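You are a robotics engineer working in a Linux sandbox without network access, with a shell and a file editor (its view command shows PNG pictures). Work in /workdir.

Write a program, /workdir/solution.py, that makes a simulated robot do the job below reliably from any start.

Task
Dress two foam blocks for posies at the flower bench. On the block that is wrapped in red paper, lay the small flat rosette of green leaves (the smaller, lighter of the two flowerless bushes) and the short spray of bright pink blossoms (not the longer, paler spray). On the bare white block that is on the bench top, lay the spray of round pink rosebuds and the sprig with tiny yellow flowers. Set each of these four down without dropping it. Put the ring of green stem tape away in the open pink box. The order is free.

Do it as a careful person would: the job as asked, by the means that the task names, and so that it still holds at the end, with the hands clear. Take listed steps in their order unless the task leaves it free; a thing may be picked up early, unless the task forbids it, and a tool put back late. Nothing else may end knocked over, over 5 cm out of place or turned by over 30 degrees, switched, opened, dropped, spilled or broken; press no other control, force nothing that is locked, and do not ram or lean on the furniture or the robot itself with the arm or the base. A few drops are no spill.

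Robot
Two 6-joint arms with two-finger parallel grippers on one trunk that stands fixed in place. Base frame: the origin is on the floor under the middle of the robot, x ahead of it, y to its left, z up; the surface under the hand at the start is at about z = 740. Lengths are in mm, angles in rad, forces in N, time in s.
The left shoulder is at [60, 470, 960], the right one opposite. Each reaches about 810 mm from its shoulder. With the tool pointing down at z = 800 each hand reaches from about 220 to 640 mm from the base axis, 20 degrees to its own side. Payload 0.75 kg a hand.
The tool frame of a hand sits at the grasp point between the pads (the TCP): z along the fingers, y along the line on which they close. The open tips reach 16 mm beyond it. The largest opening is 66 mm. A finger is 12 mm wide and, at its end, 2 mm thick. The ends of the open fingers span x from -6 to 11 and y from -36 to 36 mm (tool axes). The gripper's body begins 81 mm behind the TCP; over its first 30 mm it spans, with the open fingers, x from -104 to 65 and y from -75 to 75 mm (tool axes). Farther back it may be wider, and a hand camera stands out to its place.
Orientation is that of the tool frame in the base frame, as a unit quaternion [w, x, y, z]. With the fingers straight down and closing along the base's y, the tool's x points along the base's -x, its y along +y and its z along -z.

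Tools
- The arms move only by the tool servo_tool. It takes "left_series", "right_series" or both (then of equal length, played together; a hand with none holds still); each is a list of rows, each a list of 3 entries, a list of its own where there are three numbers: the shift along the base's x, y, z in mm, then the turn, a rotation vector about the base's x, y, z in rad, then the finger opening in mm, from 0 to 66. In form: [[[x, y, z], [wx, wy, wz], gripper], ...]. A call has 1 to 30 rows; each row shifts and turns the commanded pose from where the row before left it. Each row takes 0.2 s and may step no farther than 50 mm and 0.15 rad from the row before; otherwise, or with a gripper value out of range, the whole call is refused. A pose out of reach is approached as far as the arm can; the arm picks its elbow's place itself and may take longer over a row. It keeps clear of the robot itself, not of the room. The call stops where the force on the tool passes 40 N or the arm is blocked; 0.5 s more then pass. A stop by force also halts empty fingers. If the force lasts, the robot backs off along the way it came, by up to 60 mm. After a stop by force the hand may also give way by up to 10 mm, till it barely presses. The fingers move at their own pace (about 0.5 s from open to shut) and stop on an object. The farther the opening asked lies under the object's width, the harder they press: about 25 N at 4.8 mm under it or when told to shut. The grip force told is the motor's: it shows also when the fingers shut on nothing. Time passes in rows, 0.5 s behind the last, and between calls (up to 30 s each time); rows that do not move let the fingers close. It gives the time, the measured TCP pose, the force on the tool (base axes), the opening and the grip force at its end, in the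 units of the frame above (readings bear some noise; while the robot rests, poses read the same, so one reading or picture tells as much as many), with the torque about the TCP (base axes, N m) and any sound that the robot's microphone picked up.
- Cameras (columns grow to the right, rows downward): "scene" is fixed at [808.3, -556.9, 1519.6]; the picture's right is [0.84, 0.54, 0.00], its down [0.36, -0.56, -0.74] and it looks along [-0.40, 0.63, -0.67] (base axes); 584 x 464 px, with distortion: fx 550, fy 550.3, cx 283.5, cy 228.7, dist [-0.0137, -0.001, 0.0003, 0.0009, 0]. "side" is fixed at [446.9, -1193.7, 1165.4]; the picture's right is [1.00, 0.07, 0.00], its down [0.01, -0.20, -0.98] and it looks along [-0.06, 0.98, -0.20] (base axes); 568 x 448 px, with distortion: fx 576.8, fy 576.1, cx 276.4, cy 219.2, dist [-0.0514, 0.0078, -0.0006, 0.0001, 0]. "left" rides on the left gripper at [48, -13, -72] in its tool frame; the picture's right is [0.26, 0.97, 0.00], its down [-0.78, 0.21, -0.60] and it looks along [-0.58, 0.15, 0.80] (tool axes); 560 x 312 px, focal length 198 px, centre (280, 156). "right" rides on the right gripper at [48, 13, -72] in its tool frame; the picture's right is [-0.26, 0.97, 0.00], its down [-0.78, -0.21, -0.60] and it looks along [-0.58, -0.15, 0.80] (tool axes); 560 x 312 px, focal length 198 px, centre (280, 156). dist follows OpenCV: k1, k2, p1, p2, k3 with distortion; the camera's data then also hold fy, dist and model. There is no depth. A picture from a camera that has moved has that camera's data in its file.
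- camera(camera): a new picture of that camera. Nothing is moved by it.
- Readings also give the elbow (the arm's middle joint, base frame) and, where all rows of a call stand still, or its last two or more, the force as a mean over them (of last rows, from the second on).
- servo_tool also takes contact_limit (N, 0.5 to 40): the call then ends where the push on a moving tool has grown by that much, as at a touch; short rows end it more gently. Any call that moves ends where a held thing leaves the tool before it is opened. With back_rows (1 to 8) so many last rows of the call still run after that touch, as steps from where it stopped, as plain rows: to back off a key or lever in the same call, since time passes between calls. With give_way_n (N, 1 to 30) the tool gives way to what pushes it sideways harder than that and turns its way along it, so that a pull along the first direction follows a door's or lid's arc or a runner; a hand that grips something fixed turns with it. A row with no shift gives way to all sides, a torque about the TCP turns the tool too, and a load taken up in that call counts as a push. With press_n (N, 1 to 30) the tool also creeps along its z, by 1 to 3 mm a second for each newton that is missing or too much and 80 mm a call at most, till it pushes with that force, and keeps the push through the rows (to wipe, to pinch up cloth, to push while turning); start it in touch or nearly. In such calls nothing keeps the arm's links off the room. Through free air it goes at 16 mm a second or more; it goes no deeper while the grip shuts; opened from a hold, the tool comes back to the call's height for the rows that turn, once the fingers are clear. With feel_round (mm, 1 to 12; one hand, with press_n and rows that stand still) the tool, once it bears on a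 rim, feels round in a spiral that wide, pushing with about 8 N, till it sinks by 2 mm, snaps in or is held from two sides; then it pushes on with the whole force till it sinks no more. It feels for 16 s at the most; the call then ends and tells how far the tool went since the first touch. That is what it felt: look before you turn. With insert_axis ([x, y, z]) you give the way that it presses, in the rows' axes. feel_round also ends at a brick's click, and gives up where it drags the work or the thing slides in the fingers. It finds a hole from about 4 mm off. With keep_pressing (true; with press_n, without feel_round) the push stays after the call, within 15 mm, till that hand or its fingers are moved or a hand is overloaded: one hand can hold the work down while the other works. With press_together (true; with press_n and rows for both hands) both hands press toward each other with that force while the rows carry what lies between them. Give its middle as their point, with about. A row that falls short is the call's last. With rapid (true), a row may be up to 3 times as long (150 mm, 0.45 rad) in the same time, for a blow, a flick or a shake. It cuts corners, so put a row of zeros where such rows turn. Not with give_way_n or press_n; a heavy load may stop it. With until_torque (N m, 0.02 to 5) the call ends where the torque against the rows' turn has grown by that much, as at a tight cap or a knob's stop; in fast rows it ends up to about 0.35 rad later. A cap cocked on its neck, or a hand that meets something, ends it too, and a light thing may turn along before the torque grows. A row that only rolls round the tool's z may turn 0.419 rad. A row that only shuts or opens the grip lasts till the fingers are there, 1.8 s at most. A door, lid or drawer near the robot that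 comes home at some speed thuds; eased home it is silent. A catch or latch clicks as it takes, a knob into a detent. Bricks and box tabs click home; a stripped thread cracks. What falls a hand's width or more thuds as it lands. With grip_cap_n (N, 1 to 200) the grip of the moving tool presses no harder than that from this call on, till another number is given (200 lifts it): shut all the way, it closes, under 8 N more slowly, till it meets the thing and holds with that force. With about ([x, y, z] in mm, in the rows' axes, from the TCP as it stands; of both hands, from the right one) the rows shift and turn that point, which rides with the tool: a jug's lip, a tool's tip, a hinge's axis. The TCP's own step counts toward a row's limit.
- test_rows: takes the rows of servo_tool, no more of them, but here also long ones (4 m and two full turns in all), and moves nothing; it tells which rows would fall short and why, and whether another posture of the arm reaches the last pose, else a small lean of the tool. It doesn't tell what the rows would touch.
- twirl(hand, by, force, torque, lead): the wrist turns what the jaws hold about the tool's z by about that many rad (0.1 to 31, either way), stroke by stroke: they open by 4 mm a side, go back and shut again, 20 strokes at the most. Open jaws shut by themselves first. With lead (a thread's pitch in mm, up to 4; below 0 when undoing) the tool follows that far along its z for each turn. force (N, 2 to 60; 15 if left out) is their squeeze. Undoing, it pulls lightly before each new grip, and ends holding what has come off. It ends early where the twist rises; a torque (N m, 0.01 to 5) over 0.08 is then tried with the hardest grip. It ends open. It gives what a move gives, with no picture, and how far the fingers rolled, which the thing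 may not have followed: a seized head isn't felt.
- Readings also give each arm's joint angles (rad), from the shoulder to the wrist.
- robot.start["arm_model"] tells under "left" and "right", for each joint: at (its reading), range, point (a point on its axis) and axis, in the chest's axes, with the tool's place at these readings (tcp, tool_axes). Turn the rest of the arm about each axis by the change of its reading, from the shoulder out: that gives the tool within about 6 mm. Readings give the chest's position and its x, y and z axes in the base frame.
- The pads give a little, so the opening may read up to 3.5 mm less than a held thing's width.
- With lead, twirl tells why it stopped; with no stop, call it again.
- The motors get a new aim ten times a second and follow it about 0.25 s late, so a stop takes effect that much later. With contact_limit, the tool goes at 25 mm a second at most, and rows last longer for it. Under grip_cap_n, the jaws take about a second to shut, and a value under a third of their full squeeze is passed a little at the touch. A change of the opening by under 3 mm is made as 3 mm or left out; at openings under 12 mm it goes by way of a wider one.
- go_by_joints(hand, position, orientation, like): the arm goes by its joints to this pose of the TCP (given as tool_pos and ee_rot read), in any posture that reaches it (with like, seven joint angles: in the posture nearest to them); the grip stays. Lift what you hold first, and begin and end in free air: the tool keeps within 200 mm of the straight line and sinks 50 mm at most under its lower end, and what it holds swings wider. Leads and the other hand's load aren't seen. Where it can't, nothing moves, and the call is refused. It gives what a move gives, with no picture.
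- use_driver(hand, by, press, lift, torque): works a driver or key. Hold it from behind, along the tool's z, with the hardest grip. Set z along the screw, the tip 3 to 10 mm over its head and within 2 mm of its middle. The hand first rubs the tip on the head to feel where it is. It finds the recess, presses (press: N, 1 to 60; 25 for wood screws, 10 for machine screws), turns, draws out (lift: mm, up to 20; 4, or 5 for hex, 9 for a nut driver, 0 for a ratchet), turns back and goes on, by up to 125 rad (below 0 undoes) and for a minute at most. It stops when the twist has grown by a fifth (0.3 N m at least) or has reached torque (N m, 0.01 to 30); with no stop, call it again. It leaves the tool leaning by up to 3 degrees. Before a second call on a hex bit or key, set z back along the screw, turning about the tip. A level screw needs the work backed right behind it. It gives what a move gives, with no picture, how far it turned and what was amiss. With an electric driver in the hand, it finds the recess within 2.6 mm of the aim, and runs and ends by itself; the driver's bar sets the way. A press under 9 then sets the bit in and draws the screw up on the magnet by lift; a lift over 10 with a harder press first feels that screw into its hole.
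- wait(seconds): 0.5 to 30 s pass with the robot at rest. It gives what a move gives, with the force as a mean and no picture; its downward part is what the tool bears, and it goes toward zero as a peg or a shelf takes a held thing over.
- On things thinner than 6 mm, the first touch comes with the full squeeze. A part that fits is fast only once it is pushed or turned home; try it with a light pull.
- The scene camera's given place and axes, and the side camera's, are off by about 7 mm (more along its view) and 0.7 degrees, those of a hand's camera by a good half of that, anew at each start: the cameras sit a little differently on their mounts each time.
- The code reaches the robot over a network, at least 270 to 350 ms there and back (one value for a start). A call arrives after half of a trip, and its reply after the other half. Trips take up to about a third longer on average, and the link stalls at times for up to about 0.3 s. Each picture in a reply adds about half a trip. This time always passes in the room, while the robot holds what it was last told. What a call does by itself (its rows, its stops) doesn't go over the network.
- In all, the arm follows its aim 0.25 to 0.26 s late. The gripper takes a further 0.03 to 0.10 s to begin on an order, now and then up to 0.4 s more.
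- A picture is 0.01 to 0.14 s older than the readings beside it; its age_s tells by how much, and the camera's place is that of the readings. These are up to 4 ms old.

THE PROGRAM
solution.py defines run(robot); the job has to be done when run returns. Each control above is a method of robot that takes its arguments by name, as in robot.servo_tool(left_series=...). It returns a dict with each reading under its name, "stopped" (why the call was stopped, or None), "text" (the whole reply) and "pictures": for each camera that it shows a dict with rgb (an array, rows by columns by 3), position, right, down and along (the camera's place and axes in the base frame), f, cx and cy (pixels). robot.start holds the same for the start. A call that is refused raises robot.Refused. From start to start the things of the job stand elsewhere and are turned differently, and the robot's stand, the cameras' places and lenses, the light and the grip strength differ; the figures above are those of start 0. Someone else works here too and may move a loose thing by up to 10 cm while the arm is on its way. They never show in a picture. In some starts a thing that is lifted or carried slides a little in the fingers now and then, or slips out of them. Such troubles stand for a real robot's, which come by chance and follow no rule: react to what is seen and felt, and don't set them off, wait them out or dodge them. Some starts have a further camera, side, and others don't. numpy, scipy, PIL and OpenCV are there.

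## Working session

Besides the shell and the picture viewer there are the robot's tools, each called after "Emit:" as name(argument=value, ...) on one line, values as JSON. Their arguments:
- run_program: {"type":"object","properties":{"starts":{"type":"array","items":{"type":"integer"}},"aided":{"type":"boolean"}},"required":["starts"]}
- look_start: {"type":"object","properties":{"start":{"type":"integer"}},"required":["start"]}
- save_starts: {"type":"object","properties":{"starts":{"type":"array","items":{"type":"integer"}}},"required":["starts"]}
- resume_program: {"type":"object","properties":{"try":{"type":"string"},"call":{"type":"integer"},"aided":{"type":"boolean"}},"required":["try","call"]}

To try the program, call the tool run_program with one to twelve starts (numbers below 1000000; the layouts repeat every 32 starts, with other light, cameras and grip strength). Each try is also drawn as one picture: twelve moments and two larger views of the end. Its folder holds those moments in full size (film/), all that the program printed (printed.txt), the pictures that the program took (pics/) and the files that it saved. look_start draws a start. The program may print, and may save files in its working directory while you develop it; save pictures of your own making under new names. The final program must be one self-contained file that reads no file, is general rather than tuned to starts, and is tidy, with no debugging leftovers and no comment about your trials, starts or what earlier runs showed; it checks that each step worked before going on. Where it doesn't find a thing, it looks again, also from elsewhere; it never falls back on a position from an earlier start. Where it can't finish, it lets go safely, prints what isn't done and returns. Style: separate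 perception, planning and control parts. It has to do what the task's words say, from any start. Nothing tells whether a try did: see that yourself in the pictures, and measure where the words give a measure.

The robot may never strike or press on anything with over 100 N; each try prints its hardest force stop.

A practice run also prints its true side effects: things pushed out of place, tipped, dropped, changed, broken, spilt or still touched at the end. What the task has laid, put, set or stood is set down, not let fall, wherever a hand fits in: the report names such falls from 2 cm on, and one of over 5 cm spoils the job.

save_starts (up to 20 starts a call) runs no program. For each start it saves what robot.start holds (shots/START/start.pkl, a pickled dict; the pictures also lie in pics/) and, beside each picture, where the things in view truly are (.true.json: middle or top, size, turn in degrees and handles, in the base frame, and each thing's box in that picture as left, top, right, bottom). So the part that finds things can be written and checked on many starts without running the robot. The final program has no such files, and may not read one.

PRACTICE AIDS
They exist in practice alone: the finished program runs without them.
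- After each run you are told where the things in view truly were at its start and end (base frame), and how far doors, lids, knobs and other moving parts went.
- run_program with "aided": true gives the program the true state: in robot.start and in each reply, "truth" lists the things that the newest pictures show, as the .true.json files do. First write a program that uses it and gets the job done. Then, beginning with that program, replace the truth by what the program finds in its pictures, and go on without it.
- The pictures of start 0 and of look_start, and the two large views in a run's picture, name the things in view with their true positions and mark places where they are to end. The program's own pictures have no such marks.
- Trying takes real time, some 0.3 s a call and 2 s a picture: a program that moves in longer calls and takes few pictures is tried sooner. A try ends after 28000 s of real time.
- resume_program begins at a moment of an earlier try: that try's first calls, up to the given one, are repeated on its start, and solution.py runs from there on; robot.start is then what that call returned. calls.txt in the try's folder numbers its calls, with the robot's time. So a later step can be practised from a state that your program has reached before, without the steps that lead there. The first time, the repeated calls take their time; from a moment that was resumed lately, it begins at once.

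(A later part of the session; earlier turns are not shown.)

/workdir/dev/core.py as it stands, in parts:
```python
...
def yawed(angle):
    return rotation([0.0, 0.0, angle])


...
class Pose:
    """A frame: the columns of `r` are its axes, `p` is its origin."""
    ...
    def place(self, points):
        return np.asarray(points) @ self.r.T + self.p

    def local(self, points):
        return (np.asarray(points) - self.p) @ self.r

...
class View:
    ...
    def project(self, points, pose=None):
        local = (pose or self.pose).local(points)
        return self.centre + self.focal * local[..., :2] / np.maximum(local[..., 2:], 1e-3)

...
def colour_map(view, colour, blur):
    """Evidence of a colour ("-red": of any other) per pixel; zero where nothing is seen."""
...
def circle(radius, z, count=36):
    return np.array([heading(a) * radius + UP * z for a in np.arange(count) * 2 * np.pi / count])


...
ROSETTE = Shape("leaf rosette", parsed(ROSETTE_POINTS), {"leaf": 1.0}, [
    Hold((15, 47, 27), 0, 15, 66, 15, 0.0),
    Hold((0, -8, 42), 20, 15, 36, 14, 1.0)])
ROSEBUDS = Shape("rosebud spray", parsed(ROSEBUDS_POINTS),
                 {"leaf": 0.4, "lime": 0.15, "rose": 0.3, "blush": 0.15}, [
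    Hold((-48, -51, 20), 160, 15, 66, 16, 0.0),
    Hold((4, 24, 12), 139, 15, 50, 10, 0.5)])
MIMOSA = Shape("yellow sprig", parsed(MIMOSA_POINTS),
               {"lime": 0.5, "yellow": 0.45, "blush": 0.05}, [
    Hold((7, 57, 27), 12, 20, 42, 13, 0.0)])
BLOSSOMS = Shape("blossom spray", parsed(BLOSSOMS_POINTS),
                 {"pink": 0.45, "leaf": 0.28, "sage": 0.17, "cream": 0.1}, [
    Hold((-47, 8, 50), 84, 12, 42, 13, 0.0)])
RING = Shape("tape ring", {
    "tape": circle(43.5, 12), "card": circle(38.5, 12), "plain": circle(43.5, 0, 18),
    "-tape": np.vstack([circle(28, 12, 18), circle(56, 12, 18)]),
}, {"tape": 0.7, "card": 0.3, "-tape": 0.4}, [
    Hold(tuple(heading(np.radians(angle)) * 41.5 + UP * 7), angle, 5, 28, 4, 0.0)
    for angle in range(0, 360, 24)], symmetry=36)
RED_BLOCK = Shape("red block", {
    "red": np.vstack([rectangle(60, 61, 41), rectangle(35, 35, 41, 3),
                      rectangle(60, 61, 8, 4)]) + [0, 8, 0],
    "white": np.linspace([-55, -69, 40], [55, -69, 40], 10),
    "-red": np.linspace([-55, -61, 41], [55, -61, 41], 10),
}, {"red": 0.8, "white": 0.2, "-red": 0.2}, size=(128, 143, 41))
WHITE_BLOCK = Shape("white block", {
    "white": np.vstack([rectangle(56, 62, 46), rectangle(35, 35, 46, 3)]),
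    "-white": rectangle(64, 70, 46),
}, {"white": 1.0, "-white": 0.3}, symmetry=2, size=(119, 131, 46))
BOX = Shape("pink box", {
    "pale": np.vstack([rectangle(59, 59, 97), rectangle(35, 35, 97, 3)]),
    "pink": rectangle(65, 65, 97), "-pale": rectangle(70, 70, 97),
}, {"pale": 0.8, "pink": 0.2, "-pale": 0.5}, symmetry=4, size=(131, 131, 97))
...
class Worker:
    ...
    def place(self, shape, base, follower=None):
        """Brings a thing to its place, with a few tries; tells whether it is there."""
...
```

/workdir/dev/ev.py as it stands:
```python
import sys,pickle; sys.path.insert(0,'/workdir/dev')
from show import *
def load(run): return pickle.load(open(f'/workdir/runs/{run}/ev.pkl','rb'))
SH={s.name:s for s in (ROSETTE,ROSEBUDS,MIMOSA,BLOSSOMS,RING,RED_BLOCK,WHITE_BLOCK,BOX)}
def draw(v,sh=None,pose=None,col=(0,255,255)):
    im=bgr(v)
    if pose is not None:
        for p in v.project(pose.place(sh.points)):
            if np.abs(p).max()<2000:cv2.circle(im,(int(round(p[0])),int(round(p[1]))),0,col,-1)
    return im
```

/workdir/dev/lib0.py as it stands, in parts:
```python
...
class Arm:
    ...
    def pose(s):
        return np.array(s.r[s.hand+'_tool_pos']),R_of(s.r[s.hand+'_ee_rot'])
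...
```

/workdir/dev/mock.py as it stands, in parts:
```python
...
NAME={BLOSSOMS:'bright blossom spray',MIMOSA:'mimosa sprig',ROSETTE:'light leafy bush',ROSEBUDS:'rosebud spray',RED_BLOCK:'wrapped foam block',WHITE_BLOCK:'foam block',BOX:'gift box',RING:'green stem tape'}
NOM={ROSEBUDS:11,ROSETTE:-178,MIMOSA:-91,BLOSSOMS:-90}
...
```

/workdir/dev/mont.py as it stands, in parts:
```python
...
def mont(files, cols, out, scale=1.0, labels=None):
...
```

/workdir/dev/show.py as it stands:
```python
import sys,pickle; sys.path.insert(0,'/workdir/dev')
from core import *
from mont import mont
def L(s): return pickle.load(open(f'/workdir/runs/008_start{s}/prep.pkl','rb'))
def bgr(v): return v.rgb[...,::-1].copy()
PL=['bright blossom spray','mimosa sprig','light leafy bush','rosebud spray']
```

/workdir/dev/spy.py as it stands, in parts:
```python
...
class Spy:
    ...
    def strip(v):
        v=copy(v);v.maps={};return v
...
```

Emit:
run_program(starts=[2,3,4,7,8,9,10,11,12,13,14,15], aided=true)

```text
start 2: the program did not end by itself; ended at 157 s after 67 calls; force stops 0; side effects: blossom is still touched; picture: runs/015_start2/film.png
truly, at the start (base frame, mm): light leafy bush middle [277.0, 283.0, 766.0], turned -90.0 degrees; wrapped foam block middle [350.0, 64.0, 761.0], turned -45.0 degrees; rosebud spray middle [365.0, 496.0, 756.0], turned -82.0 degrees; foam block middle [442.0, 276.0, 763.0], turned 169.0 degrees; mimosa sprig middle [590.0, 68.0, 759.0], turned -91.0 degrees; bright blossom spray middle [735.0, 269.0, 766.0], turned -90.0 degrees; green stem tape middle [340.0, -118.0, 746.0], turned 103.0 degrees; gift box middle [317.0, -289.0, 788.0], turned 38.0 degrees; black paper offcut middle [607.0, -97.0,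 744.0], its own corners [[533.0, -40.0, 756.0], [550.0, -155.0, 751.0], [675.0, -179.0, 741.0], [669.0, -15.0, 740.0]], 100% lying open; short maroon offcut middle [636.0, -109.0, 742.0], its own corners [[595.0, -81.0, 742.0], [580.0, -156.0, 748.0], [691.0, -184.0, 741.0], [678.0, -15.0, 740.0]], 100% lying open; gold wrapping sheet middle [587.0, -273.0, 747.0], its own corners [[499.0, -201.0, 750.0], [515.0, -362.0, 740.0], [674.0, -348.0, 740.0], [660.0, -184.0, 740.0]], 100% lying open
truly, at the end (base frame, mm): light leafy bush middle [277.0, 283.0, 766.0], turned -90.0 degrees; wrapped foam block middle [350.0, 64.0, 761.0], turned -45.0 degrees; rosebud spray middle [365.0, 496.0, 756.0], turned -82.0 degrees; foam block middle [442.0, 276.0, 763.0], turned 169.0 degrees; mimosa sprig middle [590.0, 68.0, 759.0], turned -91.0 degrees; bright blossom spray middle [731.0, 268.0, 779.0], turned -98.0 degrees; green stem tape middle [309.0, -289.0, 750.0], turned -4.0 degrees; gift box middle [317.0, -289.0, 788.0], turned 38.0 degrees; pale blossom spray middle [821.0, 213.0, 773.0], turned -101.0 degrees; lily stem middle [818.0, 161.0, 805.0], turned -87.0 degrees; red wrapping square middle [726.0, 125.0, 740.0], its own corners [[671.0, 206.0, 740.0], [619.0, 78.0, 740.0], [790.0, 35.0, 740.0], [823.0, 181.0, 740.0]], 100% lying open; narrow tape roll middle [735.0, 120.0, 747.0], turned -90.0 degrees; free end of the tape middle [741.0, 120.0, 747.0], its own corners [[698.0, 142.0, 741.0], [698.0, 142.0, 752.0], [694.0, 108.0, 753.0], [694.0, 108.0, 741.0]], 33% lying open; peony bud stem middle [828.0, 324.0, 780.0], turned -88.0 degrees; dark leafy bush middle [885.0, 243.0, 793.0], turned -89.0 degrees; white rose spray middle [875.0, 199.0, 841.0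], turned -107.0 degrees

start 3: the program ran to its end; ended at 394 s after 170 calls; force stops 0; side effects: none; picture: runs/015_start3/film.png
truly, at the start (base frame, mm): light leafy bush middle [277.0, 283.0, 766.0], turned -90.0 degrees; wrapped foam block middle [410.0, 47.0, 761.0], turned 127.0 degrees; rosebud spray middle [442.0, 476.0, 759.0], turned 133.0 degrees; foam block middle [445.0, 239.0, 763.0], turned -8.0 degrees; mimosa sprig middle [590.0, 68.0, 760.0], turned -92.0 degrees; bright blossom spray middle [735.0, 270.0, 766.0], turned -90.0 degrees; green stem tape middle [276.0, -128.0, 746.0], turned 87.0 degrees; gift box middle [402.0, -340.0, 788.0], turned -13.0 degrees; black paper offcut middle [607.0, -97.0, 744.0], its own corners [[533.0, -40.0, 756.0], [550.0, -154.0, 751.0], [675.0, -179.0, 741.0], [669.0, -15.0, 740.0]], 100% lying open; short maroon offcut middle [636.0, -109.0, 742.0], its own corners [[595.0, -81.0, 742.0], [580.0, -156.0, 748.0], [691.0, -184.0, 741.0], [678.0, -15.0, 740.0]], 100% lying open; gold wrapping sheet middle [587.0, -273.0, 747.0], its own corners [[499.0, -201.0, 750.0], [515.0, -362.0, 740.0], [674.0, -348.0, 740.0], [660.0, -184.0, 740.0]], 100% lying open
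truly, at the end (base frame, mm): light leafy bush middle [451.0, 48.0, 807.0], turned 153.0 degrees; wrapped foam block middle [409.0, 48.0, 761.0], turned 127.0 degrees; rosebud spray middle [430.0, 208.0, 800.0], turned 148.0 degrees; foam block middle [445.0, 239.0, 763.0], turned -8.0 degrees; mimosa sprig middle [427.0, 277.0, 800.0], turned 61.0 degrees; bright blossom spray middle [390.0, 44.0, 805.0], turned -110.0 degrees; green stem tape middle [400.0, -343.0, 750.0], turned 113.0 degrees; gift box middle [402.0, -340.0, 788.0], turned -13.0 degrees; gold wrapping sheet middle [587.0, -273.0, 747.0], its own corners [[499.0, -201.0, 750.0], [515.0, -362.0, 740.0], [674.0, -348.0, 740.0], [660.0, -184.0, 740.0]], 100% lying open; small grey offcut middle [640.0, -343.0, 747.0], its own corners [[617.0, -278.0, 754.0], [622.0, -346.0, 745.0], [662.0, -454.0, 741.0], [660.0, -293.0, 753.0]], 100% lying open; strip of tape middle [192.0, 758.0, 740.0], its own corners [[162.0, 766.0, 740.0], [162.0, 754.0, 740.0], [222.0, 750.0, 740.0], [222.0, 762.0, 740.0]], 100% lying open

start 4: the program ran to its end; ended at 389 s after 177 calls; force stops 0; side effects: none; picture: runs/015_start4/film.png
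truly, at the start (base frame, mm): light leafy bush middle [277.0, 283.0, 766.0], turned -90.0 degrees; wrapped foam block middle [422.0, -1.0, 761.0], turned -165.0 degrees; rosebud spray middle [362.0, 506.0, 756.0], turned -134.0 degrees; foam block middle [445.0, 229.0, 763.0], turned 86.0 degrees; mimosa sprig middle [590.0, 68.0, 759.0], turned -91.0 degrees; bright blossom spray middle [735.0, 269.0, 766.0], turned -90.0 degrees; green stem tape middle [282.0, -262.0, 746.0], turned -3.0 degrees; gift box middle [413.0, -254.0, 788.0], turned -1.0 degrees
truly, at the end (base frame, mm): light leafy bush middle [448.0, -30.0, 807.0], turned -127.0 degrees; wrapped foam block middle [422.0, 0.0, 761.0], turned -164.0 degrees; rosebud spray middle [414.0, 237.0, 800.0], turned 50.0 degrees; foam block middle [445.0, 229.0, 763.0], turned 86.0 degrees; mimosa sprig middle [478.0, 249.0, 800.0], turned -26.0 degrees; bright blossom spray middle [404.0, 27.0, 807.0], turned -139.0 degrees; green stem tape middle [404.0, -252.0, 750.0], turned -42.0 degrees; gift box middle [413.0, -254.0, 788.0], turned -1.0 degrees; gold wrapping sheet middle [587.0, -273.0, 747.0], its own corners [[499.0, -201.0, 750.0], [515.0, -362.0, 740.0], [674.0, -348.0, 740.0], [660.0, -184.0, 740.0]], 100% lying open; small grey offcut middle [640.0, -343.0, 747.0], its own corners [[617.0, -278.0, 754.0], [621.0, -346.0, 745.0], [662.0, -454.0, 741.0], [660.0, -293.0, 753.0]], 100% lying open

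start 7: the program ran to its end; ended at 391 s after 169 calls; force stops 0; side effects: none; picture: runs/015_start7/film.png
truly, at the start (base frame, mm): light leafy bush middle [277.0, 283.0, 766.0], turned -90.0 degrees; wrapped foam block middle [356.0, 75.0, 761.0], turned 172.0 degrees; rosebud spray middle [509.0, 497.0, 758.0], turned -134.0 degrees; foam block middle [435.0, 253.0, 763.0], turned 167.0 degrees; mimosa sprig middle [590.0, 68.0, 760.0], turned -91.0 degrees; bright blossom spray middle [735.0, 270.0, 766.0], turned -90.0 degrees; green stem tape middle [398.0, -110.0, 746.0], turned -153.0 degrees; gift box middle [324.0, -301.0, 788.0], turned -170.0 degrees; black paper offcut middle [607.0, -97.0, 744.0], its own corners [[533.0, -40.0, 756.0], [550.0, -154.0, 751.0], [675.0, -179.0, 741.0], [669.0, -15.0, 740.0]], 100% lying open
truly, at the end (base frame, mm): light leafy bush middle [384.0, 103.0, 807.0], turned -162.0 degrees; wrapped foam block middle [356.0, 75.0, 761.0], turned 172.0 degrees; rosebud spray middle [421.0, 228.0, 800.0], turned 130.0 degrees; foam block middle [435.0, 253.0, 763.0], turned 167.0 degrees; mimosa sprig middle [421.0, 288.0, 801.0], turned 51.0 degrees; bright blossom spray middle [342.0, 63.0, 805.0], turned -60.0 degrees; green stem tape middle [330.0, -303.0, 750.0], turned -128.0 degrees; gift box middle [324.0, -301.0, 788.0], turned -170.0 degrees; gold wrapping sheet middle [587.0, -273.0, 747.0], its own corners [[499.0, -201.0, 750.0], [515.0, -362.0, 740.0], [674.0, -348.0, 740.0], [660.0, -184.0, 740.0]], 100% lying open; small grey offcut middle [640.0, -343.0, 747.0], its own corners [[617.0, -278.0, 754.0], [622.0, -346.0, 745.0], [662.0, -454.0, 741.0], [660.0, -293.0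, 753.0]], 100% lying open

start 8: the program ran to its end; ended at 563 s after 226 calls; force stops 0; side effects: none; picture: runs/015_start8/film.png
truly, at the start (base frame, mm): light leafy bush middle [277.0, 283.0, 766.0], turned -90.0 degrees; wrapped foam block middle [328.0, 79.0, 761.0], turned 173.0 degrees; rosebud spray middle [321.0, 496.0, 756.0], turned 175.0 degrees; foam block middle [442.0, 338.0, 763.0], turned 94.0 degrees; mimosa sprig middle [590.0, 68.0, 759.0], turned -91.0 degrees; bright blossom spray middle [735.0, 270.0, 766.0], turned -90.0 degrees; green stem tape middle [395.0, -140.0, 746.0], turned 139.0 degrees; gift box middle [413.0, -301.0, 788.0], turned 91.0 degrees; black paper offcut middle [607.0, -97.0, 744.0], its own corners [[533.0, -40.0, 756.0], [550.0, -154.0, 751.0], [675.0, -178.0, 741.0], [669.0, -15.0, 740.0]], 100% lying open
truly, at the end (base frame, mm): light leafy bush middle [346.0, 119.0, 808.0], turned 148.0 degrees; wrapped foam block middle [328.0, 79.0, 761.0], turned 173.0 degrees; rosebud spray middle [321.0, 496.0, 756.0], turned 175.0 degrees; foam block middle [442.0, 338.0, 763.0], turned 94.0 degrees; mimosa sprig middle [480.0, 342.0, 810.0], turned 98.0 degrees; bright blossom spray middle [316.0, 61.0, 805.0], turned -64.0 degrees; green stem tape middle [408.0, -304.0, 750.0], turned -120.0 degrees; gift box middle [413.0, -303.0, 788.0], turned 91.0 degrees; lily stem middle [818.0, 161.0, 805.0], turned -87.0 degrees; red wrapping square middle [727.0, 125.0, 740.0], its own corners [[672.0, 206.0, 740.0], [619.0, 78.0, 740.0], [791.0, 36.0, 740.0], [824.0, 181.0, 740.0]], 100% lying open; narrow tape roll middle [736.0, 121.0, 747.0], turned -91.0 degrees; free end of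 the tape middle [741.0, 120.0, 747.0], its own corners [[698.0, 142.0, 741.0], [698.0, 142.0, 752.0], [694.0, 108.0, 753.0], [694.0, 108.0, 741.0]], 33% lying open; pale blossom spray middle [821.0, 213.0, 773.0], turned -101.0 degrees; peony bud stem middle [828.0, 324.0, 780.0], turned -88.0 degrees; white rose spray middle [875.0, 199.0, 841.0], turned -107.0 degrees; long cream ribbon middle [766.0, 50.0, 747.0], its own corners [[634.0, 170.0, 752.0], [998.0, 42.0, 766.0], [996.0, 34.0, 757.0], [633.0, 170.0, 740.0]], 71% lying open
Setback: the red block can't be made out.
time up

start 9: the program ran to its end; ended at 371 s after 174 calls; force stops 0; side effects: none; picture: runs/015_start9/film.png
truly, at the start (base frame, mm): light leafy bush middle [294.0, 232.0, 766.0], turned -90.0 degrees; wrapped foam block middle [365.0, 65.0, 761.0], turned 113.0 degrees; rosebud spray middle [415.0, 480.0, 756.0], turned 178.0 degrees; foam block middle [440.0, 240.0, 763.0], turned -90.0 degrees; mimosa sprig middle [590.0, 68.0, 759.0], turned -91.0 degrees; bright blossom spray middle [735.0, 270.0, 766.0], turned -90.0 degrees; green stem tape middle [282.0, -149.0, 746.0], turned 75.0 degrees; gift box middle [357.0, -349.0, 788.0], turned 136.0 degrees; black paper offcut middle [607.0, -97.0, 744.0], its own corners [[533.0, -40.0, 756.0], [550.0, -154.0, 751.0], [675.0, -178.0, 741.0], [669.0, -15.0, 740.0]], 100% lying open; short maroon offcut middle [636.0, -109.0, 742.0], its own corners [[595.0, -81.0, 742.0], [580.0, -156.0, 748.0], [691.0, -184.0, 741.0], [678.0, -15.0, 740.0]], 100% lying open; gold wrapping sheet middle [587.0, -273.0, 747.0], its own corners [[499.0, -201.0, 750.0], [515.0, -362.0, 740.0], [674.0, -348.0, 740.0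], [660.0, -184.0, 740.0]], 100% lying open
truly, at the end (base frame, mm): light leafy bush middle [387.0, 95.0, 808.0], turned -143.0 degrees; wrapped foam block middle [365.0, 65.0, 760.0], turned 113.0 degrees; rosebud spray middle [414.0, 250.0, 800.0], turned 65.0 degrees; foam block middle [440.0, 240.0, 763.0], turned -90.0 degrees; mimosa sprig middle [471.0, 263.0, 800.0], turned -21.0 degrees; bright blossom spray middle [347.0, 54.0, 806.0], turned -36.0 degrees; green stem tape middle [367.0, -343.0, 750.0], turned -13.0 degrees; gift box middle [357.0, -349.0, 788.0], turned 136.0 degrees; gold wrapping sheet middle [587.0, -273.0, 747.0], its own corners [[499.0, -201.0, 750.0], [515.0, -362.0, 740.0], [674.0, -348.0, 740.0], [660.0, -184.0, 740.0]], 100% lying open; small grey offcut middle [640.0, -343.0, 747.0], its own corners [[617.0, -278.0, 754.0], [622.0, -346.0, 745.0], [662.0, -454.0, 741.0], [660.0, -293.0, 753.0]], 100% lying open

start 10: the program ran to its end; ended at 383 s after 172 calls; force stops 0; side effects: none; picture: runs/015_start10/film.png
truly, at the start (base frame, mm): light leafy bush middle [292.0, 265.0, 766.0], turned -177.0 degrees; wrapped foam block middle [340.0, 58.0, 761.0], turned -91.0 degrees; rosebud spray middle [319.0, 504.0, 756.0], turned 68.0 degrees; foam block middle [449.0, 215.0, 763.0], turned -1.0 degrees; mimosa sprig middle [590.0, 68.0, 759.0], turned -91.0 degrees; bright blossom spray middle [735.0, 270.0, 766.0], turned -90.0 degrees; green stem tape middle [307.0, -88.0, 746.0], turned -4.0 degrees; gift box middle [321.0, -293.0, 788.0], turned -162.0 degrees; black paper offcut middle [607.0, -97.0, 744.0], its own corners [[533.0, -40.0, 756.0], [550.0, -154.0, 751.0],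 [675.0, -178.0, 741.0], [669.0, -15.0, 740.0]], 100% lying open; short maroon offcut middle [636.0, -109.0, 742.0], its own corners [[595.0, -81.0, 742.0], [580.0, -156.0, 748.0], [691.0, -184.0, 741.0], [678.0, -15.0, 740.0]], 100% lying open; gold wrapping sheet middle [587.0, -273.0, 747.0], its own corners [[499.0, -201.0, 750.0], [515.0, -362.0, 740.0], [674.0, -348.0, 740.0], [660.0, -184.0, 740.0]], 100% lying open
truly, at the end (base frame, mm): light leafy bush middle [307.0, 44.0, 807.0], turned 9.0 degrees; wrapped foam block middle [340.0, 58.0, 761.0], turned -91.0 degrees; rosebud spray middle [454.0, 239.0, 800.0], turned -38.0 degrees; foam block middle [449.0, 215.0, 763.0], turned -1.0 degrees; mimosa sprig middle [469.0, 185.0, 801.0], turned -115.0 degrees; bright blossom spray middle [359.0, 68.0, 807.0], turned 114.0 degrees; green stem tape middle [326.0, -286.0, 750.0], turned 32.0 degrees; gift box middle [321.0, -293.0, 788.0], turned -162.0 degrees; gold wrapping sheet middle [587.0, -273.0, 747.0], its own corners [[499.0, -201.0, 750.0], [515.0, -362.0, 740.0], [674.0, -348.0, 740.0], [660.0, -184.0, 740.0]], 100% lying open; small grey offcut middle [640.0, -343.0, 747.0], its own corners [[617.0, -278.0, 754.0], [622.0, -346.0, 745.0], [662.0, -454.0, 741.0], [660.0, -293.0, 753.0]], 100% lying open

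start 11: the program did not end by itself; ended at 135 s after 56 calls; force stops 0; side effects: none; picture: runs/015_start11/film.png
truly, at the start (base frame, mm): light leafy bush middle [277.0, 283.0, 766.0], turned -90.0 degrees; wrapped foam block middle [373.0, 32.0, 761.0], turned -57.0 degrees; rosebud spray middle [406.0, 549.0, 756.0], turned -97.0 degrees; foam block middle [432.0, 318.0, 763.0], turned -90.0 degrees; mimosa sprig middle [590.0, 68.0, 759.0], turned -91.0 degrees; bright blossom spray middle [735.0, 270.0, 766.0], turned -90.0 degrees; green stem tape middle [280.0, -120.0, 746.0], turned -90.0 degrees; gift box middle [376.0, -295.0, 788.0], turned 2.0 degrees; black paper offcut middle [607.0, -97.0, 744.0], its own corners [[533.0, -40.0, 756.0], [550.0, -154.0, 751.0], [675.0, -178.0, 741.0], [669.0, -15.0, 740.0]], 100% lying open
truly, at the end (base frame, mm): light leafy bush middle [277.0, 283.0, 766.0], turned -90.0 degrees; wrapped foam block middle [373.0, 32.0, 761.0], turned -57.0 degrees; rosebud spray middle [406.0, 549.0, 756.0], turned -97.0 degrees; foam block middle [432.0, 318.0, 763.0], turned -90.0 degrees; mimosa sprig middle [590.0, 68.0, 759.0], turned -91.0 degrees; bright blossom spray middle [735.0, 270.0, 766.0], turned -90.0 degrees; green stem tape middle [370.0, -287.0, 750.0], turned 43.0 degrees; gift box middle [376.0, -295.0, 788.0], turned 1.0 degrees; foam crumb middle [568.0, 321.0, 741.0], turned 110.0 degrees; lily stem middle [818.0, 161.0, 805.0], turned -87.0 degrees; pale blossom spray middle [821.0, 213.0, 773.0], turned -101.0 degrees; red wrapping square middle [726.0, 126.0, 740.0], its own corners [[671.0, 206.0, 740.0], [620.0, 77.0, 740.0], [792.0, 37.0, 740.0], [823.0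, 183.0, 740.0]], 100% lying open; narrow tape roll middle [736.0, 121.0, 747.0], turned -90.0 degrees; free end of the tape middle [741.0, 121.0, 747.0], its own corners [[698.0, 142.0, 741.0], [698.0, 142.0, 752.0], [694.0, 108.0, 753.0], [694.0, 108.0, 741.0]], 34% lying open; peony bud stem middle [828.0, 324.0, 780.0], turned -88.0 degrees; white rose spray middle [875.0, 199.0, 841.0], turned -107.0 degrees

start 12: the program ran to its end; ended at 364 s after 172 calls; force stops 0; side effects: none; picture: runs/015_start12/film.png
truly, at the start (base frame, mm): light leafy bush middle [288.0, 271.0, 766.0], turned 178.0 degrees; wrapped foam block middle [311.0, -7.0, 761.0], turned -100.0 degrees; rosebud spray middle [377.0, 489.0, 756.0], turned 133.0 degrees; foam block middle [435.0, 247.0, 763.0], turned 83.0 degrees; mimosa sprig middle [590.0, 68.0, 759.0], turned -91.0 degrees; bright blossom spray middle [735.0, 269.0, 766.0], turned -90.0 degrees; green stem tape middle [338.0, -174.0, 746.0], turned -102.0 degrees; gift box middle [363.0, -339.0, 788.0], turned -66.0 degrees
truly, at the end (base frame, mm): light leafy bush middle [343.0, 10.0, 807.0], turned 180.0 degrees; wrapped foam block middle [311.0, -7.0, 761.0], turned -100.0 degrees; rosebud spray middle [400.0, 261.0, 803.0], turned 65.0 degrees; foam block middle [435.0, 247.0, 763.0], turned 83.0 degrees; mimosa sprig middle [469.0, 266.0, 800.0], turned -30.0 degrees; bright blossom spray middle [288.0, -16.0, 807.0], turned -79.0 degrees; green stem tape middle [358.0, -342.0, 750.0], turned -136.0 degrees; gift box middle [363.0, -339.0, 788.0], turned -66.0 degrees; gold wrapping sheet middle [587.0, -273.0, 747.0], its own corners [[499.0, -201.0, 750.0], [515.0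, -362.0, 740.0], [674.0, -348.0, 740.0], [660.0, -184.0, 740.0]], 100% lying open; small grey offcut middle [640.0, -343.0, 747.0], its own corners [[617.0, -278.0, 754.0], [621.0, -346.0, 745.0], [662.0, -454.0, 741.0], [660.0, -293.0, 753.0]], 100% lying open

start 13: the program ran to its end; ended at 525 s after 229 calls; force stops 0; side effects: none; picture: runs/015_start13/film.png
truly, at the start (base frame, mm): light leafy bush middle [277.0, 283.0, 766.0], turned -90.0 degrees; wrapped foam block middle [336.0, 66.0, 761.0], turned -31.0 degrees; rosebud spray middle [398.0, 506.0, 756.0], turned -22.0 degrees; foam block middle [440.0, 240.0, 763.0], turned -90.0 degrees; mimosa sprig middle [590.0, 68.0, 759.0], turned -91.0 degrees; bright blossom spray middle [735.0, 269.0, 766.0], turned -90.0 degrees; green stem tape middle [375.0, -131.0, 746.0], turned -173.0 degrees; gift box middle [348.0, -334.0, 788.0], turned -149.0 degrees
truly, at the end (base frame, mm): light leafy bush middle [341.0, 21.0, 807.0], turned 105.0 degrees; wrapped foam block middle [337.0, 70.0, 761.0], turned -30.0 degrees; rosebud spray middle [400.0, 281.0, 798.0], turned 67.0 degrees; foam block middle [434.0, 249.0, 763.0], turned -91.0 degrees; mimosa sprig middle [465.0, 265.0, 800.0], turned -23.0 degrees; bright blossom spray middle [343.0, 88.0, 807.0], turned -178.0 degrees; green stem tape middle [346.0, -342.0, 750.0], turned 118.0 degrees; gift box middle [348.0, -334.0, 788.0], turned -149.0 degrees; gold wrapping sheet middle [587.0, -273.0, 747.0], its own corners [[499.0, -201.0, 750.0], [515.0, -362.0, 740.0], [674.0, -348.0, 740.0], [660.0, -184.0, 740.0]], 100% lying open; small grey offcut middle [640.0, -343.0, 747.0], its own corners [[617.0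, -278.0, 754.0], [621.0, -346.0, 745.0], [662.0, -454.0, 741.0], [660.0, -293.0, 753.0]], 100% lying open

start 14: the program ran to its end; ended at 539 s after 237 calls; force stops 0; side effects: light leafy bush was let fall 2 cm into its place; picture: runs/015_start14/film.png
truly, at the start (base frame, mm): light leafy bush middle [277.0, 283.0, 766.0], turned -90.0 degrees; wrapped foam block middle [323.0, 101.0, 761.0], turned -111.0 degrees; rosebud spray middle [371.0, 511.0, 756.0], turned 116.0 degrees; foam block middle [440.0, 322.0, 763.0], turned 178.0 degrees; mimosa sprig middle [590.0, 68.0, 759.0], turned -91.0 degrees; bright blossom spray middle [735.0, 269.0, 766.0], turned -90.0 degrees; green stem tape middle [311.0, -73.0, 746.0], turned -170.0 degrees; gift box middle [341.0, -235.0, 788.0], turned 142.0 degrees; tool drawer middle [375.0, -98.0, 617.0], slid to 0.0 (shut 0.0, open 300.0); black paper offcut middle [607.0, -97.0, 744.0], its own corners [[533.0, -40.0, 756.0], [550.0, -155.0, 751.0], [675.0, -179.0, 741.0], [669.0, -15.0, 740.0]], 100% lying open
truly, at the end (base frame, mm): light leafy bush middle [296.0, 66.0, 811.0], turned -85.0 degrees; wrapped foam block middle [323.0, 101.0, 761.0], turned -111.0 degrees; rosebud spray middle [446.0, 342.0, 800.0], turned -39.0 degrees; foam block middle [440.0, 322.0, 763.0], turned 178.0 degrees; mimosa sprig middle [455.0, 289.0, 800.0], turned -119.0 degrees; bright blossom spray middle [345.0, 129.0, 796.0], turned 67.0 degrees; green stem tape middle [337.0, -243.0, 750.0], turned -121.0 degrees; gift box middle [341.0, -235.0, 788.0], turned 142.0 degrees; gold wrapping sheet middle [587.0, -273.0, 747.0], its own corners [[499.0, -201.0, 750.0], [515.0, -362.0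, 740.0], [674.0, -348.0, 740.0], [660.0, -184.0, 740.0]], 100% lying open; small grey offcut middle [640.0, -343.0, 747.0], its own corners [[617.0, -278.0, 754.0], [621.0, -346.0, 745.0], [662.0, -454.0, 741.0], [660.0, -293.0, 753.0]], 100% lying open
truly, parts that move: tool drawer slides from 0 (shut) to 300 (open) mm: 0 at the start, 0 to 0 on the way, 0 at the end
Setback: the leaf rosette has moved.
Setback: the leaf rosette has moved.
Setback: the leaf rosette has moved.
Setback: the leaf rosette has moved.
Not done: the leaf rosette is not in its place.

start 15: the program ran to its end; ended at 531 s after 229 calls; force stops 0; side effects: none; picture: runs/015_start15/film.png
truly, at the start (base frame, mm): light leafy bush middle [277.0, 283.0, 766.0], turned -90.0 degrees; wrapped foam block middle [368.0, 71.0, 761.0], turned -143.0 degrees; rosebud spray middle [427.0, 520.0, 756.0], turned -49.0 degrees; foam block middle [430.0, 344.0, 763.0], turned 99.0 degrees; mimosa sprig middle [590.0, 68.0, 759.0], turned -91.0 degrees; bright blossom spray middle [735.0, 270.0, 766.0], turned -90.0 degrees; green stem tape middle [310.0, -109.0, 746.0], turned 87.0 degrees; gift box middle [305.0, -304.0, 788.0], turned 89.0 degrees; black paper offcut middle [607.0, -97.0, 744.0], its own corners [[533.0, -40.0, 756.0], [550.0, -154.0, 751.0], [675.0, -178.0, 741.0], [669.0, -15.0, 740.0]], 100% lying open; short maroon offcut middle [636.0, -109.0, 742.0], its own corners [[595.0, -81.0, 742.0], [580.0, -156.0, 748.0], [691.0, -184.0, 741.0], [678.0, -15.0, 740.0]], 100% lying open; gold wrapping sheet middle [587.0, -273.0, 747.0], its own corners [[499.0, -201.0, 750.0], [515.0, -362.0, 740.0], [674.0, -348.0, 740.0], [660.0, -184.0,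 740.0]], 100% lying open
truly, at the end (base frame, mm): light leafy bush middle [394.0, 56.0, 817.0], turned 150.0 degrees; wrapped foam block middle [368.0, 71.0, 761.0], turned -143.0 degrees; rosebud spray middle [406.0, 350.0, 805.0], turned 56.0 degrees; foam block middle [430.0, 344.0, 763.0], turned 99.0 degrees; mimosa sprig middle [454.0, 346.0, 808.0], turned 136.0 degrees; bright blossom spray middle [346.0, 90.0, 806.0], turned -113.0 degrees; green stem tape middle [305.0, -307.0, 750.0], turned -153.0 degrees; gift box middle [305.0, -304.0, 788.0], turned 90.0 degrees; gold wrapping sheet middle [587.0, -273.0, 747.0], its own corners [[499.0, -201.0, 750.0], [515.0, -362.0, 740.0], [674.0, -348.0, 740.0], [660.0, -184.0, 740.0]], 100% lying open; small grey offcut middle [640.0, -343.0, 747.0], its own corners [[617.0, -278.0, 754.0], [622.0, -346.0, 745.0], [662.0, -454.0, 741.0], [660.0, -293.0, 753.0]], 100% lying open
Setback: the white block can't be found.
Not done: the rosebud spray is not in its place.
```

```bash
cd /workdir; tail -3 runs/015_start2/printed.txt runs/015_start11/printed.txt; ls runs/015_start2; dmesg 2>/dev/null | tail -3; cat /sys/fs/cgroup/memory.events /sys/fs/cgroup/memory.max /sys/fs/cgroup/memory.peak 2>/dev/null; free -m; /usr/bin/time -v python3 dev/mock.py 1 2>&1 | grep -i -e maximum; grep -h -e SHORT -e RESYNC -e 'swing off' -e LOST -e approach -e THUD runs/015*/log.txt | cut -c1-150
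```

```text
calls.txt
film
film.png
pics
printed.txt
solution.py
               total        used        free      shared  buff/cache   available
Mem:            3984         360        3371          13         474        3623
Swap:              0           0           0
132 t305  approach -0,0,4 z 849 F -8,3,2
 74 t171  approach -1,1,-3 z 859 F -2,18,1
106 t234  approach 3,-3,4 z 844 F 1,-3,6
120 t267  swing off -7,4,-28
134 t294  approach 1,1,4 z 849 F 3,-1,6
 57 t141  swing off -7,1,-28
128 t291  approach 5,2,0 z 798 F -9,16,12
156 t363  approach 1,-1,5 z 842 F 2,-3,7
168 t391  swing off -4,5,-27
179 t412  approach -1,0,-3 z 766 F -6,4,2
186 t431  approach 1,1,3 z 844 F 2,-2,6
 54 t133  swing off -5,3,-30
 57 t149  swing off -6,4,-30
 74 t187  approach 0,-0,6 z 870 F 10,-8,4
179 t419  swing off -3,4,-30
181 t429  swing off -8,3,-30
156 t351  approach -4,0,-0 z 757 F -8,-2,14
160 t372  approach -0,1,-3 z 835 F -7,4,3
 55 t130  swing off -5,2,-29
 57 t140  swing off -7,2,-28
136 t310  approach 2,-3,-1 z 845 F 2,-2,7
159 t352  approach 4,3,1 z 762 F -4,-3,5
 73 t182  approach 1,1,4 z 867 F -1,2,3
100 t266  approach 2,1,1 z 825 F 9,-2,3
106 t277  swing off -5,-1,-32
126 t327  approach 1,0,4 z 868 F 2,-4,5
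 73 t170  approach -0,-0,5 z 864 F 7,-22,-2
136 t300  approach -1,-1,4 z 848 F 0,-1,5tail: option used in invalid context -- 3
```

```bash
cd /workdir && cat > dev/jumps.py <<'E'
import sys,glob,re,numpy as np
for f in sorted(glob.glob(f'/workdir/runs/{sys.argv[1]}*/log.txt')):
    L=open(f).read().split('\n');held=False;o=[]
    for i,l in enumerate(L):
        m=re.match(r'\s*(\d+) t(\d+)\s+~ (\w+) (\S+) -> (\S+)',l)
        if m:
            a,b=(np.array(x.split(','),float) for x in m.group(4,5));d=b-a;d[3]=(d[3]+180)%360-180
            if np.hypot(*d[:2])>float(sys.argv[2]) or abs(d[4])>20:o.append(l.strip())
    print(f.split('/')[-2],*o,sep='\n   ')
E
python3 dev/jumps.py 015 13
```

```text
015_start10
015_start12
015_start13
   159 t368   ~ leaf 373,38,829,101,76 -> 342,17,805,102,3
015_start14
   135 t321   ~ leaf 289,74,825,-47,41 -> 290,66,810,-61,19
   136 t324   ~ leaf 290,66,810,-61,19 -> 272,63,807,-105,11
015_start15
015_start3
015_start4
   77 t178   ~ blossom 412,16,807,-139,8 -> 405,27,806,-139,13
015_start7
015_start8
   104 t272   ~ blossom 737,269,766,-92,9 -> 722,278,766,-89,9
   196 t483   ~ yellow 470,342,804,119,32 -> 480,342,810,97,64
015_start9
```

```bash
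cd /workdir && cut -c1-105 runs/015_start13/log.txt | awk '$1>=62 && $1<=172' | grep -v 'moved.*False'; echo; cut -c1-105 runs/015_start14/log.txt | awk '$1>=80 && $1<=165'| grep -v 'moved.*False'
```

```text
 66 t154  squeeze gap13.2
 67 t157   ~ blossom 735,269,766,-91,9 -> 729,271,777,-91,12
 67 t157  held -42,16,44 y-90 t12 z777 gap10.5
 68 t168  held -25,19,35 y271 t15 z868 gap9.5
 70 t169  held -25,19,35 y270 t14 z866 gap9.5
 72 t173  held -25,18,35 y270 t14 z842 gap9.5
 74 t176  held -25,19,36 y270 t14 z811 gap9.5
 74 t176 let go gap9.5 341,89,811,179,14
 75 t177   ~ blossom 341,89,811,179,14 -> 339,86,807,180,8
 76 t179   ~ blossom 339,86,807,180,8 -> 343,90,807,-175,8
 81 t188 identify blossom spray 2 L0.82 seen2.0 at 321,84,780 y-87 t1 true 343,90,807,-175,8
 81 t188 PLACED blossom spray True est -10,22,40 true -6,24,46 t8
 85 t198 identify leaf rosette 2 L0.96 seen2.0 at 267,279,736 y86 t2 true 277,283,766,-90,2
 85 t198 grasp hold15,47,27 c0.1 lean6 slack0.30 side49
 95 t220  squeeze gap44.5
 96 t222   ~ leaf 278,282,766,-90,3 -> 271,286,797,-90,2
 96 t222  held 57,12,-11 y-176 t2 z797 gap44.5
 98 t230  held 30,26,-8 y184 t5 z883 gap44.5
100 t232  held 31,26,-7 y184 t5 z868 gap44.5
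101 t234  held 30,26,-7 y184 t5 z842 gap44.5
103 t237  held 30,27,-12 y184 t11 z817 gap44.2
103 t237 let go gap44.2 339,33,817,81,11
104 t238   ~ leaf 339,33,817,81,11 -> 338,34,808,81,6
110 t251 identify leaf rosette 2 L0.86 seen2.0 at 323,32,757 y-99 t23 true 337,34,808,82,6
110 t251  moved? red block True L0.44 seen0.33 d0
114 t262 identify red block 2 L0.56 seen0.7 at 320,60,740 y-31 t0 true 336,67,761,-30,0
114 t262 PLACED leaf rosette False est 17,-23,17 true 17,-28,47 t6
118 t272 identify leaf rosette 2 L0.87 seen2.0 at 328,34,754 y-96 t34 true 337,34,808,82,6
118 t272 grasp hold15,47,27 c2.7 lean17 slack0.21 side-40
124 t285   ~ leaf 337,34,808,82,6 -> 340,34,807,82,6
125 t287   ~ leaf 340,34,807,82,6 -> 347,37,800,82,6
125 t287   ~ red 336,67,760,-30,0 -> 336,67,757,-30,0
125 t287   ~ blossom 342,90,806,-176,8 -> 343,90,799,-176,8
126 t288   ~ leaf 347,37,800,82,6 -> 348,38,796,82,6
126 t288   ~ blossom 343,90,799,-176,8 -> 344,90,795,-176,8
128 t291   ~ leaf 350,39,794,82,7 -> 348,43,794,83,6
128 t291  approach 5,2,0 z 798 F -9,16,12
129 t294   ~ leaf 348,43,794,83,6 -> 352,38,792,83,6
130 t296  squeeze gap49.0
131 t298   ~ leaf 352,38,792,83,6 -> 347,42,799,86,6
131 t298   ~ red 340,67,753,-30,0 -> 340,68,756,-30,0
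131 t298   ~ blossom 345,90,792,-178,8 -> 344,90,798,-178,8
131 t298  held -17,-24,8 y179 t6 z799 gap46.0
132 t302   ~ red 340,68,756,-30,0 -> 340,67,761,-30,0
132 t302   ~ blossom 344,90,798,-178,8 -> 336,92,817,-178,20
132 t302  held -17,-26,-0 y194 t45 z857 gap44.2
133 t302  moved? red block True L0.59 seen0.34 d10
134 t307  held -22,-6,5 y184 t27 z949 gap44.2
136 t312  held -47,-13,5 y-175 t30 z962 gap44.2
137 t312 identify red block 2 L0.53 seen0.9 at 321,62,740 y-30 t0 true 340,67,761,-30,0
139 t322  held -17,-26,1 y193 t44 z873 gap44.2
140 t322  moved? red block True L0.53 seen0.41 d12
141 t326  held -22,-5,6 y184 t27 z949 gap44.0
143 t331  held -47,-12,6 y-175 t30 z961 gap44.0
144 t331 identify red block 2 L0.56 seen0.9 at 321,62,740 y-31 t0 true 340,67,761,-30,0
146 t341  held -18,-27,2 y193 t44 z873 gap44.0
147 t341  moved? red block True L0.43 seen0.39 d8
148 t345  held -22,-5,6 y184 t26 z948 gap44.0
150 t350  held -48,-11,7 y-175 t29 z960 gap44.0
151 t350 identify red block 2 L0.57 seen0.9 at 322,62,740 y-31 t0 true 340,67,761,-30,0
153 t360  held -17,-26,1 y193 t43 z873 gap44.0
155 t362  held -17,-26,2 y193 t44 z859 gap44.0
156 t363  approach 1,-1,5 z 842 F 2,-3,7
156 t363  held -18,-27,2 y192 t44 z839 gap44.0
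157 t365   ~ red 340,67,760,-30,0 -> 340,68,757,-30,0
157 t365   ~ blossom 336,92,815,-178,20 -> 336,92,810,-178,20
158 t367  held -14,-27,-27 y204 t76 z829 gap43.0
158 t367 let go gap43.0 373,38,829,101,76
159 t368   ~ leaf 373,38,829,101,76 -> 342,17,805,102,3
159 t368   ~ blossom 336,92,811,-178,20 -> 335,92,814,-178,20
160 t370   ~ leaf 342,17,805,102,3 -> 341,21,807,105,3
160 t370   ~ blossom 335,92,814,-178,20 -> 343,88,806,-178,8
165 t381 identify leaf rosette 2 L0.90 seen2.0 at 323,16,772 y-77 t8 true 341,21,807,105,3
165 t381 PLACED leaf rosette True est 24,-39,32 true 28,-40,46 t3
168 t391  swing off -4,5,-27
169 t391 identify yellow sprig 2 L0.92 seen2.0 at 577,54,739 y-1 t2 true 590,68,759,-91,33
169 t391 grasp hold7,57,27 c1.1 lean22 slack0.19 side-40

 83 t205 identify blossom spray 2 L0.84 seen2.0 at 348,128,768 y164 t11 true 342,119,799,73,3
 83 t205 PLACED blossom spray True est -26,13,29 true -24,11,38 t3
 87 t216 identify leaf rosette 2 L0.96 seen2.0 at 280,290,736 y88 t4 true 277,283,766,-90,2
 87 t216 grasp hold15,47,27 c0.0 lean0 slack0.24 side46
 96 t236   ~ leaf 277,283,766,-90,2 -> 278,280,766,-91,2
 97 t238  squeeze gap44.7
 98 t240   ~ leaf 278,280,766,-91,3 -> 274,288,797,-90,4
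 98 t240  held 46,24,-2 y-179 t4 z797 gap44.7
 99 t244  held 38,19,-4 y-179 t4 z886 gap44.7
101 t246  held 39,19,-4 y-179 t5 z869 gap44.7
102 t248  held 38,20,-13 y-180 t13 z854 gap44.7
104 t251  held 35,20,-29 y-179 t31 z839 gap44.2
104 t251 let go gap44.2 288,78,839,-49,31
105 t253   ~ leaf 288,78,839,-49,31 -> 288,77,827,-46,42
105 t253   ~ blossom 342,120,798,73,4 -> 342,124,796,72,8
111 t264 identify leaf rosette 2 L0.84 seen2.0 at 314,102,805 y129 t85 true 288,77,827,-47,42
111 t264  moved? red block True L0.48 seen0.47 d12
115 t275 identify red block 2 L0.56 seen1.0 at 326,109,739 y-110 t0 true 323,101,761,-111,0
115 t275 PLACED leaf rosette False est 10,-9,66 true 35,-24,66 t42
119 t285 identify leaf rosette 2 L0.83 seen2.0 at 315,98,815 y125 t93 true 288,77,827,-47,42
119 t285 grasp hold0,-8,42 c18.2 lean36 slack0.12 side-42
121 t289  moved? leaf rosette True L0.64 seen0.96 d12
123 t294 ! take the leaf rosette has moved
127 t304 identify leaf rosette 2 L0.82 seen2.0 at 315,102,816 y126 t92 true 288,77,827,-47,42
127 t304 grasp hold0,-8,42 c14.6 lean38 slack0.15 side36
134 t319   ~ leaf 288,77,827,-47,42 -> 289,74,825,-47,41
135 t321   ~ leaf 289,74,825,-47,41 -> 290,66,810,-61,19
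136 t324   ~ leaf 290,66,810,-61,19 -> 272,63,807,-105,11
137 t325  squeeze gap6.8
138 t328   ~ leaf 272,62,807,-105,12 -> 270,68,827,-107,18
138 t328   ~ blossom 345,125,797,71,8 -> 347,131,799,66,12
138 t328  held -19,21,22 y-221 t18 z827 gap5.7
139 t330  held -19,19,21 y-230 t13 z905 gap5.7
141 t332  held -19,19,21 y-233 t14 z906 gap5.7
143 t336  held -20,18,21 y-232 t13 z873 gap5.7
145 t339  held -19,19,21 y-233 t13 z844 gap5.7
145 t339 let go gap5.7 297,68,844,-85,13
146 t340   ~ leaf 297,68,844,-85,13 -> 296,66,811,-85,16
146 t340   ~ blossom 347,131,799,66,12 -> 345,129,796,67,8
152 t352 identify leaf rosette 2 L0.89 seen2.0 at 308,95,818 y144 t96 true 296,66,811,-85,16
152 t352 PLACED leaf rosette False est 19,-12,79 true 42,-13,50 t16
156 t363 identify leaf rosette 2 L0.92 seen2.0 at 308,91,805 y146 t104 true 296,66,811,-85,16
156 t363 grasp hold0,-8,42 c11.4 lean27 slack0.33 side42
158 t369  moved? leaf rosette True L0.87 seen1.00 d9
160 t373 ! take the leaf rosette has moved
164 t381 identify leaf rosette 2 L0.92 seen2.0 at 309,91,803 y147 t105 true 296,66,811,-85,16
164 t381 grasp hold0,-8,42 c11.3 lean27 slack0.33 side42
```

```bash
cd /workdir && cat > dev/ds.py <<'E'
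"""Collects identify events of runs into one small-per-item data set, with the gauge of each run."""
import sys,glob,os; sys.path.insert(0,'/workdir/dev')
from ev import *
from mock import NAME,NOM
H={BLOSSOMS:26,ROSETTE:26,MIMOSA:19.5,ROSEBUDS:16,RED_BLOCK:21,WHITE_BLOCK:23,RING:6,BOX:48}
def gauge(E):
    A=[];B=[]
    for e in E:
        if e[0]=='identify' and e[4] is not None and e[2] not in('tape ring','pink box'):
            sh=SH[e[2]];t=e[5][NAME[sh]];c=e[4].pose.place([0,0,H[sh]])
            if t[2]<768 and e[4].likeness>0.75 and e[4].pose.r[2,2]>0.98 and np.linalg.norm(c[:2]-t[:2])<30:A.append(t[:2]);B.append(c[:2])
    A=np.array(A);B=np.array(B)
    f=lambda x:((A-[60,470])@yawed(x[0])[:2,:2].T+[60,470]+x[1:]-B).ravel()
    x=least_squares(lambda x:np.r_[f(x),x[1:]*.3],[0,0,0],loss='soft_l1').x
    return Pose([60+x[1],470+x[2],0],yawed(x[0]))@Pose([-60,-470,0])
def true_pose(g,sh,t):return g@Pose([t[0],t[1],t[2]-H[sh]],yawed(np.radians(t[3]-NOM.get(sh,0))))
if __name__=='__main__':
    os.makedirs('/workdir/dev/ds',exist_ok=True)
    for pat in sys.argv[1:]:
      for d in sorted(glob.glob(f'/workdir/runs/{pat}*/ev.pkl')):
        run=d.split('/')[-2];E=load(run);g=gauge(E);seen=set();n=0
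        for e in E:
            sh=SH[e[2]]
            if sh in(RING,BOX) or len(e[3])>2:continue
            t=e[5][NAME[sh]];held=e[3][0].gap<60 and not sh.holds
            if e[0]=='moved' and not held:continue
            key=(e[0],e[2],tuple((t[:3]/4).round()),tuple(round(e[5][NAME[s]][2]/20) for s in H if NAME[s] in e[5]))
            if key in seen:continue
            seen.add(key);n+=1
            for v in e[3]:v.maps={}
            pickle.dump(dict(kind=e[0],name=e[2],views=e[3],old=e[4],truth=e[5],gauge=g,held=held),open(f'/workdir/dev/ds/{run}_{e[1]:03d}_{e[0][0]}_{e[2].split()[0]}.pkl','wb'))
        print(run,n,g.place([400,200,0]).round()[:2]-[400,200],round(np.degrees(g.yaw),1))
E
python3 dev/ds.py 013 015; du -sh dev/ds; ls dev/ds | sed 's/.*_[0-9]*_//' | sort | uniq -c; df -h /workdir | tail -1
```

```text
013_start0 14 [-2. -9.] -0.9
013_start2 16 [1. 4.] 0.4
013_start3 16 [ 9. -3.] -0.8
013_start4 10 [10.  6.] 0.0
013_start5 13 [-2. -3.] -0.3
013_start6 12 [ 5. -3.] -0.8
015_start10 12 [3. 0.] -0.3
015_start12 13 [10.  2.] 0.3
015_start13 18 [-11.  -9.] -1.2
015_start14 15 [4. 9.] 0.6
015_start15 14 [ 5. -4.] -0.4
015_start3 12 [ 9. -2.] -0.7
015_start4 13 [9. 4.] 0.1
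015_start7 12 [ 0. -1.] -0.4
015_start8 14 [ 2. -9.] -1.7
015_start9 13 [17. -2.] -1.1
246M	dev/ds
     34 i_blossom.pkl
     36 i_leaf.pkl
     16 i_red.pkl
     28 i_rosebud.pkl
      5 i_white.pkl
     31 i_yellow.pkl
     38 m_red.pkl
     29 m_white.pkl
/dev/vda        252G  3.6G   78G   5% /
```

```bash
cd /workdir && cat >> dev/ev.py <<'E'
def crop(v,im,p,r=105,out=280):
    c=v.project(np.array(p));d=v.pose.local(np.array(p))[2];R=r*v.focal/d
    M=np.array([[out/2/R,0,out/2-c[0]*out/2/R],[0,out/2/R,out/2-c[1]*out/2/R]])
    return cv2.warpAffine(im,M,(out,out),flags=cv2.INTER_CUBIC),M
def over(v,p,items=(),r=105,out=280,im=None):
    im,M=crop(v,bgr(v) if im is None else im,p,r,out)
    for sh,pose,col in items:
        for q in v.project(pose.place(sh.points))@M[:,:2].T+M[:,2]:
            if np.abs(q).max()<2000:cv2.circle(im,(int(round(q[0])),int(round(q[1]))),1,col,-1)
    return im
def D(n):return pickle.load(open(n if '/' in n else f'/workdir/dev/ds/{n}.pkl','rb'))
E
python3 - <<'E'
import sys; sys.path.insert(0,'/workdir/dev')
from ds import *
ims=[]
for n in ('015_start13_110_i_leaf','015_start14_111_i_leaf','013_start4_111_i_leaf'):
    d=D(n);tp=true_pose(d['gauge'],ROSETTE,d['truth']['light leafy bush'])
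    for v in d['views']:
        ims.append(over(v,tp.p+UP*20,[(ROSETTE,d['old'].pose,(255,0,255)),(ROSETTE,tp,(0,255,255))],95,330))
        m=np.clip(colour_map(v,'leaf',0.7)+.25,0,1)
        ims.append(over(v,tp.p+UP*20,[],95,330,cv2.cvtColor((m*255).astype(np.uint8),cv2.COLOR_GRAY2BGR)))
mont(ims,4,'view/m0.png')
E
```

```text
(no output)
```

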